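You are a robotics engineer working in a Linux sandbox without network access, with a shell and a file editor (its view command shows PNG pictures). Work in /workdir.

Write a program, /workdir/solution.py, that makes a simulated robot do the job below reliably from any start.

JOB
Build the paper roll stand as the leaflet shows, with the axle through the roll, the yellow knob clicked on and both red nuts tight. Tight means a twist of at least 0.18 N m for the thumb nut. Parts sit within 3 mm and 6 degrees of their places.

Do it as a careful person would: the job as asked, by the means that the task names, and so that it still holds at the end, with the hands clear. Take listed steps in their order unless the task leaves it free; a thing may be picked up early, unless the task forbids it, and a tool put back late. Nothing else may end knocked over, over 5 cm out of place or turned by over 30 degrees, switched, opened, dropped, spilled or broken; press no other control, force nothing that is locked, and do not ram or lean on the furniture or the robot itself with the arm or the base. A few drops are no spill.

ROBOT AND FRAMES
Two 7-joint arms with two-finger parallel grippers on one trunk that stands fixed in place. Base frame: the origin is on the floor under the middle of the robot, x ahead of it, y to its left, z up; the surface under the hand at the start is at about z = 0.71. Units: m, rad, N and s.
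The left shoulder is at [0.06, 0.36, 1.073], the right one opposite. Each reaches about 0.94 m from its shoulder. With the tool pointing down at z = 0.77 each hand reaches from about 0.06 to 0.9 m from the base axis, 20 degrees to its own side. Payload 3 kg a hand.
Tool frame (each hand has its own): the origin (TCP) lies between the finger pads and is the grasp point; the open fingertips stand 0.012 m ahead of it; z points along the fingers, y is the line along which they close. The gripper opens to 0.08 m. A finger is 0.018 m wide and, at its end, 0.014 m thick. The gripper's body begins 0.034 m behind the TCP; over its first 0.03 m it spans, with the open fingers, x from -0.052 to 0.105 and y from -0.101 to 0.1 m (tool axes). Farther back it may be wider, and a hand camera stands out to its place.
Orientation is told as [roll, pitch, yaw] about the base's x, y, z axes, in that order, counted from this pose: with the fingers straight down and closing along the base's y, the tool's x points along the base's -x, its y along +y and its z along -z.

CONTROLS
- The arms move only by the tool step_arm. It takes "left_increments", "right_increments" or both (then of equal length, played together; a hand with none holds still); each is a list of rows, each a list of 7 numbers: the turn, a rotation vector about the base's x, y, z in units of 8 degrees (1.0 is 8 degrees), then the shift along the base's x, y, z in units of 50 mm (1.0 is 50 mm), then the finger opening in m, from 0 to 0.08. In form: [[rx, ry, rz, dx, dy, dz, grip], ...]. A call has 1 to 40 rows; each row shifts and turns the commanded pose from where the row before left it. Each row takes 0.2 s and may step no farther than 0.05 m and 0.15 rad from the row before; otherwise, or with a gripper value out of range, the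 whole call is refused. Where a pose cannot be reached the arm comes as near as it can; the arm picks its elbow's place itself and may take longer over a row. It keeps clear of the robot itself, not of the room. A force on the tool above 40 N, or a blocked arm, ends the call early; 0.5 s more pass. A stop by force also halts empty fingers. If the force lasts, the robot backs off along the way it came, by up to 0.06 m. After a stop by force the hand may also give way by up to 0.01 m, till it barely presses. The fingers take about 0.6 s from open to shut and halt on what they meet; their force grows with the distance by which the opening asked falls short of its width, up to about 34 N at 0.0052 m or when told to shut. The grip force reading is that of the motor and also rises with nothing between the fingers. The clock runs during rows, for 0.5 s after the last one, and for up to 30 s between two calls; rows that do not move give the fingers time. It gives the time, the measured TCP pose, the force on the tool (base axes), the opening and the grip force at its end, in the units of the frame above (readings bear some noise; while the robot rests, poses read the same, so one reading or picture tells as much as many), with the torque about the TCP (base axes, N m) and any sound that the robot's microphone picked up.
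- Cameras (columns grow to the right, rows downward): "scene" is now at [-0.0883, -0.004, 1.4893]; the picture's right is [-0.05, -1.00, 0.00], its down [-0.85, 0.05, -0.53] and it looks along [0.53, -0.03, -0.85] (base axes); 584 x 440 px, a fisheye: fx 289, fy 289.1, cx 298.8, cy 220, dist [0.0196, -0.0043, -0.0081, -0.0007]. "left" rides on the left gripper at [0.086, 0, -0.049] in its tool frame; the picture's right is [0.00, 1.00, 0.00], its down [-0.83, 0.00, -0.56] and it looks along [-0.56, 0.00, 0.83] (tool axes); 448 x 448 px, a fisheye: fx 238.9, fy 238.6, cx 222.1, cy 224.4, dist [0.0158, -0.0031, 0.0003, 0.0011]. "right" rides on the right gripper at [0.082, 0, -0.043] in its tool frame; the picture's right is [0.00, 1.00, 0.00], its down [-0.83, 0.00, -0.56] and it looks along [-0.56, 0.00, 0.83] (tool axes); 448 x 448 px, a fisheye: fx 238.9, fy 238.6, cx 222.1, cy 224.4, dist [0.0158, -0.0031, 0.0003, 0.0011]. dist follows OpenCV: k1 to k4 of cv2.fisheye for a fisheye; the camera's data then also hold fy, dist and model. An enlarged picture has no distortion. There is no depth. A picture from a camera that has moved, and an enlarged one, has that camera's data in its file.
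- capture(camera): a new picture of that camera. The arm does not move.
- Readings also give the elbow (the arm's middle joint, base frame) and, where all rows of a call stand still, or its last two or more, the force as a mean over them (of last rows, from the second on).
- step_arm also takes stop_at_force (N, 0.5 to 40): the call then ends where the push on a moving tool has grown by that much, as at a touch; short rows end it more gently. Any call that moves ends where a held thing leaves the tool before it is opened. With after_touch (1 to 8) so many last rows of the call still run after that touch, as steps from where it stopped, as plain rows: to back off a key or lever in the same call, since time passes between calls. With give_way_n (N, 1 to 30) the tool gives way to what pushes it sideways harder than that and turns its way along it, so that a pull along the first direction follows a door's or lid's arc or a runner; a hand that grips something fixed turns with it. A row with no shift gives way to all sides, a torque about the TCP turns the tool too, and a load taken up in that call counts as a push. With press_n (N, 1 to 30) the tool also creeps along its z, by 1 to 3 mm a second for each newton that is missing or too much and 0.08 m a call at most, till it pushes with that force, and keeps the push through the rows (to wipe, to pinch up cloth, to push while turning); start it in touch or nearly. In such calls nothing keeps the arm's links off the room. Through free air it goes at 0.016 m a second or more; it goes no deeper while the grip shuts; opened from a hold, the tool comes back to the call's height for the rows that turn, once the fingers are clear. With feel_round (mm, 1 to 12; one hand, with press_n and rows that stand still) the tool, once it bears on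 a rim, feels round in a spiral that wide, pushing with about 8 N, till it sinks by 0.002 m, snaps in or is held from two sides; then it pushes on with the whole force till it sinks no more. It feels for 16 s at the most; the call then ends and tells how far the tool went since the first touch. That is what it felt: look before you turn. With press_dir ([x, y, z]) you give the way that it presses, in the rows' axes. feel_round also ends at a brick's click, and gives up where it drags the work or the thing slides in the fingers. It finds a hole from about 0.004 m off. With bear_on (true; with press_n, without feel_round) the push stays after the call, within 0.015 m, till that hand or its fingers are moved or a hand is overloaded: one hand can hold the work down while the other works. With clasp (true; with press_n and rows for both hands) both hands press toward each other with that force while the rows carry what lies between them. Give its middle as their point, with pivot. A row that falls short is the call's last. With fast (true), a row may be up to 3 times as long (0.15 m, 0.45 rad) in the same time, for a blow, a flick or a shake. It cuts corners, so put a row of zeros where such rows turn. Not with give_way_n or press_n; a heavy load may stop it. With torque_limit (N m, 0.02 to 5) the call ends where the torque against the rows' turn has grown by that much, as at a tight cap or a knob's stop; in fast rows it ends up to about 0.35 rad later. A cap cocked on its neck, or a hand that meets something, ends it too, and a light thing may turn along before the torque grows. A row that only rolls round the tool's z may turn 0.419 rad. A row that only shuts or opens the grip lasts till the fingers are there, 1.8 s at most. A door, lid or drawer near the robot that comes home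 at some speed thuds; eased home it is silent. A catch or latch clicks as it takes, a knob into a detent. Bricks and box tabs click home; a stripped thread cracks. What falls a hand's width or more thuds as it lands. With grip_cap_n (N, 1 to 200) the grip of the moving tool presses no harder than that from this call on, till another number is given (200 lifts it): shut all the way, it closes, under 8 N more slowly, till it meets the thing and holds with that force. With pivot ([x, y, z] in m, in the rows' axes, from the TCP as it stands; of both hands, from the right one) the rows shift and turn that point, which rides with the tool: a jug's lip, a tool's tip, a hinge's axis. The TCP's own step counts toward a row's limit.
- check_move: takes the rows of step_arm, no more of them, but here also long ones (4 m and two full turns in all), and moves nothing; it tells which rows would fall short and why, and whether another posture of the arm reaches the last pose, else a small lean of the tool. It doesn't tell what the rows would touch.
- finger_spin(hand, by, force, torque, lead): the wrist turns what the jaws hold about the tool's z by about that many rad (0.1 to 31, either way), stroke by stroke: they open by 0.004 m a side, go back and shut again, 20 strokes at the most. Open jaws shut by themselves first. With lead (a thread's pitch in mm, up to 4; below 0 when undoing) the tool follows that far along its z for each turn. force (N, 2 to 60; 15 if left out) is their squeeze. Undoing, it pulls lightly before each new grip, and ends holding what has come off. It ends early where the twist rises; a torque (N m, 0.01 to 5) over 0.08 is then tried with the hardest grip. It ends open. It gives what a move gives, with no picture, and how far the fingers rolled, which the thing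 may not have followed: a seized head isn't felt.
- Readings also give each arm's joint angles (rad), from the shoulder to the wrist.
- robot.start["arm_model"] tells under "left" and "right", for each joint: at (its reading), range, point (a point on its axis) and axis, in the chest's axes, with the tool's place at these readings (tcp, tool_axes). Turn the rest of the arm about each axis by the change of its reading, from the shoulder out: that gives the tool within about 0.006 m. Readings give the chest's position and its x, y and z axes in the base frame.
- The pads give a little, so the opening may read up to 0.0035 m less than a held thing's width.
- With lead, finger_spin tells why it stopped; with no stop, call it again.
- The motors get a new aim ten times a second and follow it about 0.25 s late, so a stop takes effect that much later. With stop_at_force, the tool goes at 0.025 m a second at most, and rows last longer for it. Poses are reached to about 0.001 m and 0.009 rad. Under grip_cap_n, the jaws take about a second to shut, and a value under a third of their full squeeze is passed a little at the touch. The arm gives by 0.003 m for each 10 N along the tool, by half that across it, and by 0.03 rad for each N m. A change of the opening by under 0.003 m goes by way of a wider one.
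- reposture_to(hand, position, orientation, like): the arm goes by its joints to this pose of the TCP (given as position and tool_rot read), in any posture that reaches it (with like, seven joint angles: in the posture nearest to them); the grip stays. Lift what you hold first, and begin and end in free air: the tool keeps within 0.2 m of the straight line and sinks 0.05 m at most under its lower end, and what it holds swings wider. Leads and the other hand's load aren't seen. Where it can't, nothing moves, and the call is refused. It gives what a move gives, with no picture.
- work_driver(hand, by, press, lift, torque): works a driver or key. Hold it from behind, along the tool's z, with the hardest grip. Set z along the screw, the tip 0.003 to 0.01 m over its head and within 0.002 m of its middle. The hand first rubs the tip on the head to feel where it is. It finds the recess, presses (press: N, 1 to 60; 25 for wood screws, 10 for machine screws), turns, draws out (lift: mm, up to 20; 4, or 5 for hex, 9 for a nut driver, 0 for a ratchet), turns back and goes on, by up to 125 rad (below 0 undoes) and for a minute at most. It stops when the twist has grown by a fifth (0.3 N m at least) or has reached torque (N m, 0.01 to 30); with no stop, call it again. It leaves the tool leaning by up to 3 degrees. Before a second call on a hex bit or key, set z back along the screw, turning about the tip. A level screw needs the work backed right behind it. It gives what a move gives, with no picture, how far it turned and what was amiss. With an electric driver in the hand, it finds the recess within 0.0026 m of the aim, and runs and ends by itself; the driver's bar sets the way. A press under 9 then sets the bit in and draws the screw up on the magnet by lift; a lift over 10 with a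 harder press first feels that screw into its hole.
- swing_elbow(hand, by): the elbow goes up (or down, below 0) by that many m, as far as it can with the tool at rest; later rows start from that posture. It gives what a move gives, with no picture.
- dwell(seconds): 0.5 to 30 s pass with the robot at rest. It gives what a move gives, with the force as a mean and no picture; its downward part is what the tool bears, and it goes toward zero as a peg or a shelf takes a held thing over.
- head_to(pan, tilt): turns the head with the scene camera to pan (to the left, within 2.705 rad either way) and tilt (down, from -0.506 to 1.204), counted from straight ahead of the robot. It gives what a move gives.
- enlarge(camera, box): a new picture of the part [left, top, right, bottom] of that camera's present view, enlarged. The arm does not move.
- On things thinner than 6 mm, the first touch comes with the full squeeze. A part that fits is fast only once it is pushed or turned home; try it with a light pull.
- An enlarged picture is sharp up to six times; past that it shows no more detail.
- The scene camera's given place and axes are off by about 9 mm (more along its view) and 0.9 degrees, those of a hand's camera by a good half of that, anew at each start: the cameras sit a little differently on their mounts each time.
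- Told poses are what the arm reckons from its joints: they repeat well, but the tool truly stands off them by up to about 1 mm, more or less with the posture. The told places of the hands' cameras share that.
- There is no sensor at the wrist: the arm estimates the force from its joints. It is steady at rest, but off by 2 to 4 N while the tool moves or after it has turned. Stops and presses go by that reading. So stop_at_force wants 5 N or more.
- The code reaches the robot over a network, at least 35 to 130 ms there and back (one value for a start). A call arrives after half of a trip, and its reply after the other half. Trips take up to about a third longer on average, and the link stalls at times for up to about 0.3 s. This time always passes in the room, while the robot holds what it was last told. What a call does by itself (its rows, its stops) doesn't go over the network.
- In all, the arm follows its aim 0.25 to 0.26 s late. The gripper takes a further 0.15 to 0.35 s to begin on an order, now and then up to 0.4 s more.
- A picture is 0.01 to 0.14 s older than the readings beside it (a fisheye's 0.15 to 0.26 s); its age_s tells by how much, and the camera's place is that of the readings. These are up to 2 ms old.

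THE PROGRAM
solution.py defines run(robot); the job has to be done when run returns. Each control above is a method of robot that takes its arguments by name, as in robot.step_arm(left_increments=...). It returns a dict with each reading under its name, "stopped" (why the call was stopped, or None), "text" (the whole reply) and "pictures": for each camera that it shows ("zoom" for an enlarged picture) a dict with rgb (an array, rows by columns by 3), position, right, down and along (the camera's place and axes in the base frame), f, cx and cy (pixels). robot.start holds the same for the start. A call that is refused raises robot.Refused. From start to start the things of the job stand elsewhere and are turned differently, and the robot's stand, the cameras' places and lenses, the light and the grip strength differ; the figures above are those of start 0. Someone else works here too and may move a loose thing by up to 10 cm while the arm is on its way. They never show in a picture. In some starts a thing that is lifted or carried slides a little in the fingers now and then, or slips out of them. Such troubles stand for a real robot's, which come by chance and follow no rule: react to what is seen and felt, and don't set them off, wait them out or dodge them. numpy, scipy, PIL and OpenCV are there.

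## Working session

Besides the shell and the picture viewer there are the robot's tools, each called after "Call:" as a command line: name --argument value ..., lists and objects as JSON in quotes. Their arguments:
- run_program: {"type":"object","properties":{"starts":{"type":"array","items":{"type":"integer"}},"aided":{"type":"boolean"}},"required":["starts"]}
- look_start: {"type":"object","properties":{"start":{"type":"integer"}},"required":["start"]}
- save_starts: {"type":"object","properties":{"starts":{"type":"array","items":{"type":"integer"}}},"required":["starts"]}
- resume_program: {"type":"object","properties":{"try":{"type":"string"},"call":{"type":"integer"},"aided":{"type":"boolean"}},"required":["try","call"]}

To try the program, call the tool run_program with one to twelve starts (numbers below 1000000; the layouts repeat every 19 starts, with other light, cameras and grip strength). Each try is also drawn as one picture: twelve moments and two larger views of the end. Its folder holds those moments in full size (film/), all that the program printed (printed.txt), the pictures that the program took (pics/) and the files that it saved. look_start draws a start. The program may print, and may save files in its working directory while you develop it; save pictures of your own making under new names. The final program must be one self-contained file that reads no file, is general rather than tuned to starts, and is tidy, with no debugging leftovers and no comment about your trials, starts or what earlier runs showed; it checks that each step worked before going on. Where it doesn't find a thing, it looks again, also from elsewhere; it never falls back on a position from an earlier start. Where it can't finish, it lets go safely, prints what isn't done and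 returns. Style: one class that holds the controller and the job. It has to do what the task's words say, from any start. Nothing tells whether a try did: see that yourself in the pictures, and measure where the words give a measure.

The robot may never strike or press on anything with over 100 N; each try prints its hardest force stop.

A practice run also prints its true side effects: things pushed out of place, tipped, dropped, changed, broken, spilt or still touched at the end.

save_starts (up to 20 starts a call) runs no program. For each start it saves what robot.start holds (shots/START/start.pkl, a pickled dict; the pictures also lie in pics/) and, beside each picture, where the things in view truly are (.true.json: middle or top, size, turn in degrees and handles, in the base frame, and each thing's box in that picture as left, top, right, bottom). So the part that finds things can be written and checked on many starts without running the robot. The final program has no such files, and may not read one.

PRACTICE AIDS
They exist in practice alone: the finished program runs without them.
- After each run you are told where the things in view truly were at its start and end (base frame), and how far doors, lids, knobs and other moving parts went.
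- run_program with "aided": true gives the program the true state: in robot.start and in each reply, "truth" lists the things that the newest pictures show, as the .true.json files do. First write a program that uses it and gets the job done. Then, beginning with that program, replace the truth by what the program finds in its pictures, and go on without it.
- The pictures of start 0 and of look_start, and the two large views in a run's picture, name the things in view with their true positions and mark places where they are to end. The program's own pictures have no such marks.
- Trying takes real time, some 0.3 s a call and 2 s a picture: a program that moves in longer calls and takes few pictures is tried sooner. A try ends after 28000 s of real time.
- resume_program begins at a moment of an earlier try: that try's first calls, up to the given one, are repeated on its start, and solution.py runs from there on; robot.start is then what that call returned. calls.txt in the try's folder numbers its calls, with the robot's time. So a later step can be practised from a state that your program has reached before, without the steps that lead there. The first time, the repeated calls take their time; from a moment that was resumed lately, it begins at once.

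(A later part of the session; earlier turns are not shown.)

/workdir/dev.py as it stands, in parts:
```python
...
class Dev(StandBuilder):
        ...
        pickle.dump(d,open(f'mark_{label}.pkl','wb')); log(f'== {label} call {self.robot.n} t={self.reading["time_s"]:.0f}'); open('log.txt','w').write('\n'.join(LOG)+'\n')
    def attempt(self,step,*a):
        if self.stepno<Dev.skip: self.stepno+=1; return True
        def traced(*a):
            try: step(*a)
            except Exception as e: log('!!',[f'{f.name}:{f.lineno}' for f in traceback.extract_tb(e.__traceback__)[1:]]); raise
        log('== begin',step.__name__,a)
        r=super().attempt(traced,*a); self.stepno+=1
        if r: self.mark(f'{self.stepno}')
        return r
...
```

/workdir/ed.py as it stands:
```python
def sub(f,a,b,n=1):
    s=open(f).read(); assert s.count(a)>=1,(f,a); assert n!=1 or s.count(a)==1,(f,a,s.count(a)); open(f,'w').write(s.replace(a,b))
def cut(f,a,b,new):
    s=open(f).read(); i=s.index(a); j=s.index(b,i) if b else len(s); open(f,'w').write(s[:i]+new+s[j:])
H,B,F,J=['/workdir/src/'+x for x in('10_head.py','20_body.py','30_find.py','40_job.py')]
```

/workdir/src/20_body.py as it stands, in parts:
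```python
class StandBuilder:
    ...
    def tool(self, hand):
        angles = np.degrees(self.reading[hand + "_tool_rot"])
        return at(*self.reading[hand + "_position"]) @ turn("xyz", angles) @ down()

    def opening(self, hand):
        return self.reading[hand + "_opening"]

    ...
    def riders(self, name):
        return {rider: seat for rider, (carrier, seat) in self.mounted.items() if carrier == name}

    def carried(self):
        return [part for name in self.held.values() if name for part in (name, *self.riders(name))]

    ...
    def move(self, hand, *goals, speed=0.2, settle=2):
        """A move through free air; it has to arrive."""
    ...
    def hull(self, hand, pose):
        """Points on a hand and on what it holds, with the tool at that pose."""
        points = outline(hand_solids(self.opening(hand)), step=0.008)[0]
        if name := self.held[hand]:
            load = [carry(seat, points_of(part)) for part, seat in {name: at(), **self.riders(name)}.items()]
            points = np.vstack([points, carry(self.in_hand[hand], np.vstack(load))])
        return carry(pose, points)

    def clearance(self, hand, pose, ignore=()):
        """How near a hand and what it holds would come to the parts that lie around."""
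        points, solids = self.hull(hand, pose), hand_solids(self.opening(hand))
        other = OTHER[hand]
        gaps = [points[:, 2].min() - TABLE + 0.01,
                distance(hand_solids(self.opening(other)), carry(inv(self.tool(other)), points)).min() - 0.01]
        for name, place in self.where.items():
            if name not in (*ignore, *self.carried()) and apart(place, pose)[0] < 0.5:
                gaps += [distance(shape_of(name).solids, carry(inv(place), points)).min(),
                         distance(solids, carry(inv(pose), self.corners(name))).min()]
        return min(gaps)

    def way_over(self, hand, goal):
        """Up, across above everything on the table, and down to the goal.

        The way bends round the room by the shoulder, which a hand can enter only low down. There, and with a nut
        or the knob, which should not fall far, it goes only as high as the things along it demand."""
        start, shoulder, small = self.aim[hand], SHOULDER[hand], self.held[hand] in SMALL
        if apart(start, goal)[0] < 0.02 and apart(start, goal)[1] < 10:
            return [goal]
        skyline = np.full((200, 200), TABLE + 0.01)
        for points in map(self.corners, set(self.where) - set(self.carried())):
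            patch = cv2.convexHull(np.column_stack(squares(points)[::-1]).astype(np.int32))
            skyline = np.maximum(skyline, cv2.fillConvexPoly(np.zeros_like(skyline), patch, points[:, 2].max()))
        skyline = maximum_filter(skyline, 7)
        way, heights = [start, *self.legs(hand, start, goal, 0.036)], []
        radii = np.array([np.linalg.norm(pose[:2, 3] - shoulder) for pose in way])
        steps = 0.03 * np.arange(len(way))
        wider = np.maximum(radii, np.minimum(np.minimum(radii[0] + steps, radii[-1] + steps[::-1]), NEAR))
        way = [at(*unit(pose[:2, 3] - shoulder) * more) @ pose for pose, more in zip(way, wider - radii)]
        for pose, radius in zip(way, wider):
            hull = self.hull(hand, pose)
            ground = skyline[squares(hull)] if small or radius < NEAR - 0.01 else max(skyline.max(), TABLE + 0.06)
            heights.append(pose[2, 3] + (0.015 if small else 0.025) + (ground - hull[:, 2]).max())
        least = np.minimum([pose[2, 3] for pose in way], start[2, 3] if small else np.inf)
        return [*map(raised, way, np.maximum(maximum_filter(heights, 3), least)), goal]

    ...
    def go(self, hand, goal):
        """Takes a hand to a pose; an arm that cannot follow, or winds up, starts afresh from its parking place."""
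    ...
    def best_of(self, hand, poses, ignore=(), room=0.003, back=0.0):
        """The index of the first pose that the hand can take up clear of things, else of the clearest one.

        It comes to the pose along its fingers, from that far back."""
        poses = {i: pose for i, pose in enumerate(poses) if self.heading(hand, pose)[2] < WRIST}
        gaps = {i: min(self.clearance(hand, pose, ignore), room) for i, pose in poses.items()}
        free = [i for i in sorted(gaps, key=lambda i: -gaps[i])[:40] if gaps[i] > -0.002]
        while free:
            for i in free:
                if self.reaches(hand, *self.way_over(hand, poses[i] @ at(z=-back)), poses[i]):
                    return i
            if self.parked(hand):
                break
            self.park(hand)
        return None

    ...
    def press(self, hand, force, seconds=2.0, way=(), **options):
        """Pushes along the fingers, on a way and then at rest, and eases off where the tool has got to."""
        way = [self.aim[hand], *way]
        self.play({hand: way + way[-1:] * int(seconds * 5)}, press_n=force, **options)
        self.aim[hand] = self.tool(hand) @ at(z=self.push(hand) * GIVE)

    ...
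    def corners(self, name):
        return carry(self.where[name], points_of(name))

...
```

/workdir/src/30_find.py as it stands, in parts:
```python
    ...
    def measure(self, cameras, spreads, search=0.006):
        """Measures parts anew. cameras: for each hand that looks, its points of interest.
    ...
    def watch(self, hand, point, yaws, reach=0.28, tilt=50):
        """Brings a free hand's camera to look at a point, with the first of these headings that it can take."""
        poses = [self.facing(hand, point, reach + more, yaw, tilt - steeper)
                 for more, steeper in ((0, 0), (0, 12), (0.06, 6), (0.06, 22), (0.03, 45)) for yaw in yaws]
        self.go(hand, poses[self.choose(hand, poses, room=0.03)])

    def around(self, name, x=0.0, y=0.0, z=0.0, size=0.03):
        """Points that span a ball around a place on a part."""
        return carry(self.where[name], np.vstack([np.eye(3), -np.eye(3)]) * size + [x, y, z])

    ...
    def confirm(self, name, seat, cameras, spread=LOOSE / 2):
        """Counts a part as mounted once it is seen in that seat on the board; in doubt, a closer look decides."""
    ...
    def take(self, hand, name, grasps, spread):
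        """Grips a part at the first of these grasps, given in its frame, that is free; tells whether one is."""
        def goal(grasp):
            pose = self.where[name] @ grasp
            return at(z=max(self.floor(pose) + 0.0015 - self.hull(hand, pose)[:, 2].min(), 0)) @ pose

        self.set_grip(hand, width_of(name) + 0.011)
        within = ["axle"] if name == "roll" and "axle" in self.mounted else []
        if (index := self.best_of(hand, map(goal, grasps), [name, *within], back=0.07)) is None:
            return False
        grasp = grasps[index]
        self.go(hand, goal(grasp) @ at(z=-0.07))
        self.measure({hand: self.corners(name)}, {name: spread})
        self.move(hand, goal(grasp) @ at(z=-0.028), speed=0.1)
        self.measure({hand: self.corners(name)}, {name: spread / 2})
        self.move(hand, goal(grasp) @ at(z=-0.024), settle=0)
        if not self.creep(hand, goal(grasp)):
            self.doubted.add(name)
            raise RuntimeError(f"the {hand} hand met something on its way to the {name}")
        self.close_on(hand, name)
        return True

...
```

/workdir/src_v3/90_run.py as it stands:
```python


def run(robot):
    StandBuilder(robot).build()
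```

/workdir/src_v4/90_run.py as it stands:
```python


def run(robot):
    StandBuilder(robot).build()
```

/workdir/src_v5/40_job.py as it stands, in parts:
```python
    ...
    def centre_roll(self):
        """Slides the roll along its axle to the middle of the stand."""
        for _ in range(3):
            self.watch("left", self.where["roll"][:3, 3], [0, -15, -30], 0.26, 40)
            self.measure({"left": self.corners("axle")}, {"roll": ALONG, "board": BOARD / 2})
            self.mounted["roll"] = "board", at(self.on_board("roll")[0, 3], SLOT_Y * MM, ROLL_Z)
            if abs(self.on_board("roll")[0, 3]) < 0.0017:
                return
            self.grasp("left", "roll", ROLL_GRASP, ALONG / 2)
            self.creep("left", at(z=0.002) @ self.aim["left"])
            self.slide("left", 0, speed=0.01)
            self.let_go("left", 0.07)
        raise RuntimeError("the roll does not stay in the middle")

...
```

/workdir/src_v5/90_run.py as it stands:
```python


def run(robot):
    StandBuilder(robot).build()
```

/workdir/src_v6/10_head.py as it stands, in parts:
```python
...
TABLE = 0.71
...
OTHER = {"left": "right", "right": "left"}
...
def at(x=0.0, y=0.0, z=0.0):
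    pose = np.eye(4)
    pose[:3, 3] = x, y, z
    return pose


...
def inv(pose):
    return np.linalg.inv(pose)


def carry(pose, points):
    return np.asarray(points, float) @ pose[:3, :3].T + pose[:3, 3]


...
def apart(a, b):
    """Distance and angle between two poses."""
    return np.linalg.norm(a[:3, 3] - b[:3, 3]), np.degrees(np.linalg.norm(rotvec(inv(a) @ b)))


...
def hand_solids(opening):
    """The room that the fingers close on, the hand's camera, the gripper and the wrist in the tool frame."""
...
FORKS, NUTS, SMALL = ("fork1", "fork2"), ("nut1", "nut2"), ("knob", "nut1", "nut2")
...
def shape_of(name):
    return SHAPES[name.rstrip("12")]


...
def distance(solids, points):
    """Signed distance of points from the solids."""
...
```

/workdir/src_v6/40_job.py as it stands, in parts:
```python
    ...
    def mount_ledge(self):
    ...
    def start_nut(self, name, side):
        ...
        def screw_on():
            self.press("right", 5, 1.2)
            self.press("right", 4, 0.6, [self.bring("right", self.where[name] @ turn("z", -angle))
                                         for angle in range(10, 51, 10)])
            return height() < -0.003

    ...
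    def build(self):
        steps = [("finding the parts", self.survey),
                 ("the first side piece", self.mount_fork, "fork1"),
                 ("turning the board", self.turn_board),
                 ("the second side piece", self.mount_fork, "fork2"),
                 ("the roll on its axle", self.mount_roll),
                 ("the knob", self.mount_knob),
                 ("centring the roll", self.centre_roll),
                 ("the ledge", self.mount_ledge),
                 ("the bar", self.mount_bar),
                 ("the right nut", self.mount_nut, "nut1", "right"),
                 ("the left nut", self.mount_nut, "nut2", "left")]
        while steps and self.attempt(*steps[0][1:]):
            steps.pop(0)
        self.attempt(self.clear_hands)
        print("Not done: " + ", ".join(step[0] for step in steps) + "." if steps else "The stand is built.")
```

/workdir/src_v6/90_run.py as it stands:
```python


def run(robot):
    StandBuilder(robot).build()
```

```bash
cd /workdir && cp -r src src_v7 && python3 - <<'E'
from ed import *
sub(J,'self.press("right", 4, 0.6, [','self.press("right", 4, 1.6, [')
cut(B,'    def clearance(','    def way_over','''    def clearance(self, hand, pose, ignore=()):
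        """How near a hand and what it holds would come to the parts that lie around.

        To a hand that has no business at the stand, the parts on that count as a little larger."""
        points, solids = self.hull(hand, pose), hand_solids(self.opening(hand))
        other, shy = OTHER[hand], 0.006 * {"board", *self.mounted}.isdisjoint(ignore)
        gaps = [points[:, 2].min() - TABLE + 0.01,
                distance(hand_solids(self.opening(other)), carry(inv(self.tool(other)), points)).min() - 0.01]
        for name, place in self.where.items():
            if name not in (*ignore, *self.carried()) and apart(place, pose)[0] < 0.5:
                gap = min(distance(shape_of(name).solids, carry(inv(place), points)).min(),
                          distance(solids, carry(inv(pose), self.corners(name))).min())
                gaps.append(gap - shy * (name in self.riders("board")))
        return min(gaps)

''')
sub(B,'''        gaps = {i: min(self.clearance(hand, pose, ignore), room) for i, pose in poses.items()}
''','''        gaps = {i: min(room, *(self.clearance(hand, pose @ at(z=-rest), ignore) for rest in {0, back / 2, back}))
                for i, pose in poses.items()}
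''')
cut(F,'        if (index := self.best_of(hand, map(goal','        self.move(hand, goal(grasp) @ at(z=-0.028)','''        for _ in range(3):
            if (index := self.best_of(hand, map(goal, grasps), [name, *within], back=0.07)) is None:
                return False
            grasp, expected = grasps[index], self.where[name]
            self.go(hand, goal(grasp) @ at(z=-0.07))
            self.measure({hand: self.corners(name)}, {name: spread})
            if name not in SMALL or apart(expected, self.where[name])[0] < 0.003:
                break
''')
sub(J,'''    def attempt(self''','''    def inspect(self):
        """Looks whether the ledge, which lies loose on the prongs, is still in its place, and puts it back if not."""
        if "ledge" not in self.mounted:
            self.mount_ledge()
        self.watch("left", self.where["ledge"][:3, 3], [0, -15, -30], 0.3, 40)
        self.confirm("ledge", self.mounted.pop("ledge")[1], {"left": self.corners("ledge")})

    def attempt(self''')
sub(J,'''self.mount_nut, "nut2", "left")]''','''self.mount_nut, "nut2", "left"),
                 ("the last look", self.inspect)]''')
E
sed -n '/def take/,/def deepen/p' src/30_find.py; sed -n '/== 10 call/,$p' runs/056_start57/log.txt | cut -c1-250 | tail -12
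```

```text
    def take(self, hand, name, grasps, spread):
        """Grips a part at the first of these grasps, given in its frame, that is free; tells whether one is."""
        def goal(grasp):
            pose = self.where[name] @ grasp
            return at(z=max(self.floor(pose) + 0.0015 - self.hull(hand, pose)[:, 2].min(), 0)) @ pose

        self.set_grip(hand, width_of(name) + 0.011)
        within = ["axle"] if name == "roll" and "axle" in self.mounted else []
        for _ in range(3):
            if (index := self.best_of(hand, map(goal, grasps), [name, *within], back=0.07)) is None:
                return False
            grasp, expected = grasps[index], self.where[name]
            self.go(hand, goal(grasp) @ at(z=-0.07))
            self.measure({hand: self.corners(name)}, {name: spread})
            if name not in SMALL or apart(expected, self.where[name])[0] < 0.003:
                break
        self.move(hand, goal(grasp) @ at(z=-0.028), speed=0.1)
        self.measure({hand: self.corners(name)}, {name: spread / 2})
        self.move(hand, goal(grasp) @ at(z=-0.024), settle=0)
        if not self.creep(hand, goal(grasp)):
            self.doubted.add(name)
            raise RuntimeError(f"the {hand} hand met something on its way to the {name}")
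        self.close_on(hand, name)
        return True

    def deepen(self, hand, depth):
 #543 t=1004 step_arm {'grip_cap_n': 10} l [402.9 111.9 756.2] F[ 1.3 -0.7  1.3] T[0.12 0.11 0.05] o36.0 
 meas 174-174 #544 nut2 0.81 [-1.9  1.3 -1.6] [-0.2 -0.1  0. ] | board 0.86 [-1.5 -1.   0. ] [-0.   0.   0.1]
 #546 t=1018 step_arm {'grip_cap_n': 10} l [400.9 113.9 756.4] F[ 3.2 -1.3  2.2] T[0.12 0.23 0.08] o35.6 
  wrench 11.7 [26.6 26.6 26.6 26.6 26.6 26.6 26.6 26.6 26.6 26.6 26.6 26.6 35.8] [-0.05  0.03  0.12  0.14  0.14  0.19  0.    0.1   0.21  0.24  0.19  0.16  0.18] -0.0 False
 meas 175-175 #562 nut2 0.88 [ 0.1  1.1 -0.4] [-0.1  0.1 -0. ] | board 0.80 [-0.5  1.5 -0.1] [-0.  -0.1  0.4]
 #565 t=1053 step_arm {'grip_cap_n': 10} l [401.6 113.5 755.7] F[ 1.6 -0.5 -0.2] T[0.   0.03 0.  ] o35.8 
  wrench 11.6 [26.5 27.1 27.4 36.4] [0.34 0.21 0.35 0.04] 0.31 True
== 11 call 572 t=1062
== begin clear_hands ()
== 12 call 574 t=1067
>>> The stand is built.
max rss 158 MB, cpu 66 s
```

```bash
cd /workdir && head -16 runs/039_start18/log.txt | cut -c1-240; head -30 runs/042_start18/log.txt | grep -v "^ #.*check" | cut -c1-200 | tail -18
```

```text
 meas 1-1 #54 knob 0.83 [0.3 1.4 1.7] [-0.4  0.4 -0. ]
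 meas 2-2 #56 knob 0.83 [0.  0.1 0.1] [ 0.1 -0.1  0. ]
 #58 t=106 step_arm {'stop_at_force': 9} r [ 320.9 -378.8  731. ] F[ 0.  -2.9  0.3] T[0.37 0.11 0.14] o38.6 
taken 731.1 F [-0.9 -3.2  0.3] T [0.34 0.14 0.13] o 0.0269 L 1061.1 [-0.5  0.7 -1.4] None [([0.321, -0.38, 0.725], 0, 176.0), ([0.432, -0.344, 0.715], 0, -94.0)]
[ 320.7 -378.9  731.1] [180.    9.7 -79.7] [0.527, 0.407, -0.361, 2.796, 1.691, 0.312, -3.255] [0.244, -0.287, 1.3331]
[-30, -30, -29, -16, -16, -14, -16, -15, -7, -7, -7, -5, -7, -5, -3, -5, -5, -5, -4, -5, -5]
 #62 check: left hand  (row 25: the arm would meet the other arm; short by 0.032 m and 0.0 rad; no clear posture reaches the last pose from here; it does with the tool turne
 #63 check: left hand  (row 24: the arm would meet the other arm; short by 0.021 m and 0.0 rad; no clear posture reaches the last pose from here; it does with the tool turne
 #64 check: left hand  (row 23: the arm would meet the other arm; short by 0.016 m and 0.0 rad; no clear posture reaches the last pose from here; it does with the tool turne
 #65 check: left hand  (row 24: the arm would meet the other arm; short by 0.02 m and 0.0 rad; no clear posture reaches the last pose from here; it does with the tool turned
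press at [ 345.1 -299.4  730. ] [180.  20.  86.] [ 0.32 -0.38  0.72]
 #68 t=119 step_arm {'stop_at_force': 8} l [ 345.4 -298.9  728.8] F[-0.5 -1.   0.1] T[-0.03  0.01  0.11] o0.0 stopped in row 12 (left hand): the force on the tool changed by as much as was asked; the commanded pose now lies on the row's lin
touch 731.2 F [-1.1 -0.8 -1.1] T [-0.01 -0.05  0.06] o 0.0269 L 728.8 [-0.5 -1.   0.1] None [([0.321, -0.38, 0.726], 0, 176.0), ([0.432, -0.344, 0.715], 0, -94.0)]
== touch call 69 t=119
pressed 731.0 F [-1.  -1.2 -0.5] T [-0.05 -0.17  0.05] o 0.0269 L 728.6 [-1.8  2.1  7.5] None [([0.321, -0.38, 0.725], 0, 176.0), ([0.432, -0.344, 0.715], 0, -94.0)]
pull 0 731.0 F [-0.8 -2.  -3.6] T [ 0.   -0.15  0.08] o 0.0269 L 728.6 [-1.6  2.   7.7] None [([0.321, -0.38, 0.725], 0, 176.0), ([0.432, -0.344, 0.715], 0, -94.0)]
 #59 t=106 step_arm {'stop_at_force': 9} r [ 320.2 -380.3  737.4] F[-0.1 -0.6 -0.7] T[-0.02  0.1   0.12] o38.6 
taken 737.3 F [ 0.   0.2 -0.5] T [-0.05  0.11  0.06] o 0.0272 L 1061.1 [ 0.6  0.3 -1.2] None (-380, 725, 0, 176.0) (-344, 715, 0, -94.0)
[ 320.2 -380.2  737.3] [179.7   0.  176.2] [-1.672, -0.801, 2.161, 2.847, 1.866, 0.677, -1.208] [0.154, -0.109, 1.2601]
== taken call 61 t=108
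tilt 4 737.4 F [-1.4 -0.5 -1.3] T [-0.1  -0.01  0.11] o 0.0274 L 1061.1 [ 0.5  0.  -0.1] None (-381, 726, 1, 176.0) (-345, 716, 1, -94.0)
tilt 8 737.7 F [0.2 1.1 0.5] T [-0.23 -0.02  0.14] o 0.0274 L 1061.1 [-0.3 -1.6 -0.6] None (-382, 727, 2, 176.0) (-345, 718, 1, -94.0)
tilt 12 738.4 F [-1.2  3.3  6.1] T [-0.52 -0.05  0.1 ] o 0.0279 L 1061.0 [ 1.4 -0.9 -0.2] None (-382, 728, 4, 176.0) (-346, 720, 2, -94.0)
tilt 16 739.9 F [-2.1  4.4 10.6] T [-0.85 -0.23  0.17] o 0.028 L 1061.0 [ 1.3 -0.6 -1.2] None (-383, 729, 6, 176.0) (-347, 722, 3, -94.0)
tilt 12 737.8 F [0.5 0.3 0.6] T [-0.45 -0.16  0.33] o 0.0279 L 1061.0 [ 1.8 -0.3 -0.9] None (-383, 727, 4, 176.0) (-346, 717, 1, -94.0)
tilt 8 737.6 F [ 0.2  2.4 -0.7] T [-0.06 -0.11  0.21] o 0.0274 L 1061.0 [0.8 0.5 0.5] None (-381, 726, 3, 176.0) (-345, 715, 0, -94.0)
tilt 4 737.8 F [-1.2 -0.3 -0.5] T [ 0.01 -0.15  0.06] o 0.0273 L 1061.0 [1.3 0.7 0. ] None (-381, 726, 3, 175.0) (-345, 715, 0, -95.0)
tilt 0 737.9 F [-1.2 -0.3 -1.8] T [ 0.03 -0.12  0.17] o 0.0273 L 1061.0 [ 0.  -0.2 -0.5] None (-380, 726, 2, 175.0) (-345, 716, 0, -95.0)
tilt -4 737.0 F [-2.6 -0.8 -0.1] T [ 0.27 -0.38  0.23] o 0.0274 L 1061.0 [ 0.6 -0.8 -0.2] None (-379, 726, 2, 175.0) (-344, 716, 0, -95.0)
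tilt -8 737.3 F [-1.2 -2.2 -1.5] T [ 0.37 -0.17  0.23] o 0.0279 L 1061.0 [ 1.5 -0.9 -0.2] None (-379, 727, 1, 175.0) (-344, 716, 0, -95.0)
tilt -12 738.0 F [-0.3 -2.9  0.9] T [0.77 0.09 0.03] o 0.0281 L 1061.1 [ 1.2  0.3 -1. ] None (-378, 726, 0, 175.0) (-343, 716, 0, -95.0)
tilt -8 737.8 F [0.5 0.2 0.5] T [0.12 0.13 0.14] o 0.0277 L 1061.0 [ 0.3 -0.4 -1.3] None (-379, 726, 0, 175.0) (-344, 715, 0, -95.0)
tilt -4 738.1 F [0.5 0.4 3.4] T [-0.02 -0.01  0.21] o 0.0274 L 1061.1 [ 1.1 -0.4 -0.2] None (-380, 726, 1, 175.0) (-344, 715, 0, -95.0)
tilt 0 738.0 F [0.4 2.  2.3] T [-0.12 -0.07  0.09] o 0.0272 L 1061.0 [ 1.3 -0.3  0.6] None (-380, 726, 1, 176.0) (-344, 715, 0, -94.0)
```

```bash
cd /workdir && ls && wc -l src/*.py && cat build.py && diff -r src src_v7 | head -150
```

```text
__pycache__
build.py
dev.py
e1.py
ed.py
fs.py
k1.py
k2.py
kin.py
lib0.py
lint.py
m1.py
m2.py
m3.py
meas.py
o1.py
o10.py
o11.py
o12.py
o13.py
o14.py
o15.py
o16.py
o17.py
o18.py
o19.py
o2.py
o20.py
o21.py
o22.py
o3.py
o4.py
o5.py
o6.py
o7.py
o8.py
o9.py
off.py
pics
ps.py
runs
sheet.py
shots
solution.py
src
src_v1
src_v2
src_v3
src_v4
src_v5
src_v6
src_v7
start0
t.py
t_kin.py
t_map.py
t_nut.py
t_pry.py
t_pry2.py
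t_pry3.py
t_rep.py
t_survey.py
t_yaw.py
tmp
  360 src/10_head.py
  496 src/20_body.py
  363 src/30_find.py
  486 src/40_job.py
    4 src/90_run.py
 1709 total
"build.py            -> final solution.py;  build.py MAIN.py [mark.pkl] -> dev build (optionally resuming from a saved state)"
import sys,glob,base64,zlib,pickle
files=sorted(glob.glob('/workdir/src/[0-9]*.py'))
if len(sys.argv)>1: files=[f for f in files if not f.endswith('90_run.py')]
s=''.join(open(f).read() for f in files)
if len(sys.argv)>1:
    s+='\n'+open('/workdir/dev.py').read()+'\n'+open('/workdir/'+sys.argv[1]).read()
    if len(sys.argv)>2:
        d=open(sys.argv[2],'rb').read(); s+=f'\nSTATE={base64.b64encode(zlib.compress(d))!r}\n'; print('resume at call',pickle.loads(d)['calls'])
open('/workdir/solution.py','w').write(s)
diff -r src/20_body.py src_v7/20_body.py
132,134c132
<         """How near a hand and what it holds would come to the parts that lie around.
< 
<         To a hand that has no business at the stand, the parts on that count as a little larger."""
---
>         """How near a hand and what it holds would come to the parts that lie around."""
136c134
<         other, shy = OTHER[hand], 0.006 * {"board", *self.mounted}.isdisjoint(ignore)
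---
>         other = OTHER[hand]
141,143c139,140
<                 gap = min(distance(shape_of(name).solids, carry(inv(place), points)).min(),
<                           distance(solids, carry(inv(pose), self.corners(name))).min())
<                 gaps.append(gap - shy * (name in self.riders("board")))
---
>                 gaps += [distance(shape_of(name).solids, carry(inv(place), points)).min(),
>                          distance(solids, carry(inv(pose), self.corners(name))).min()]
232,233c229
<         gaps = {i: min(room, *(self.clearance(hand, pose @ at(z=-rest), ignore) for rest in {0, back / 2, back}))
<                 for i, pose in poses.items()}
---
>         gaps = {i: min(self.clearance(hand, pose, ignore), room) for i, pose in poses.items()}
diff -r src/30_find.py src_v7/30_find.py
227,234c227,231
<         for _ in range(3):
<             if (index := self.best_of(hand, map(goal, grasps), [name, *within], back=0.07)) is None:
<                 return False
<             grasp, expected = grasps[index], self.where[name]
<             self.go(hand, goal(grasp) @ at(z=-0.07))
<             self.measure({hand: self.corners(name)}, {name: spread})
<             if name not in SMALL or apart(expected, self.where[name])[0] < 0.003:
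<                 break
---
>         if (index := self.best_of(hand, map(goal, grasps), [name, *within], back=0.07)) is None:
>             return False
>         grasp = grasps[index]
>         self.go(hand, goal(grasp) @ at(z=-0.07))
>         self.measure({hand: self.corners(name)}, {name: spread})
diff -r src/40_job.py src_v7/40_job.py
354c354
<             self.press("right", 4, 1.6, [self.bring("right", self.where[name] @ turn("z", -angle))
---
>             self.press("right", 4, 0.6, [self.bring("right", self.where[name] @ turn("z", -angle))
445,451d444
<     def inspect(self):
<         """Looks whether the ledge, which lies loose on the prongs, is still in its place, and puts it back if not."""
<         if "ledge" not in self.mounted:
<             self.mount_ledge()
<         self.watch("left", self.where["ledge"][:3, 3], [0, -15, -30], 0.3, 40)
<         self.confirm("ledge", self.mounted.pop("ledge")[1], {"left": self.corners("ledge")})
< 
481,482c474
<                  ("the left nut", self.mount_nut, "nut2", "left"),
<                  ("the last look", self.inspect)]
---
>                  ("the left nut", self.mount_nut, "nut2", "left")]
```

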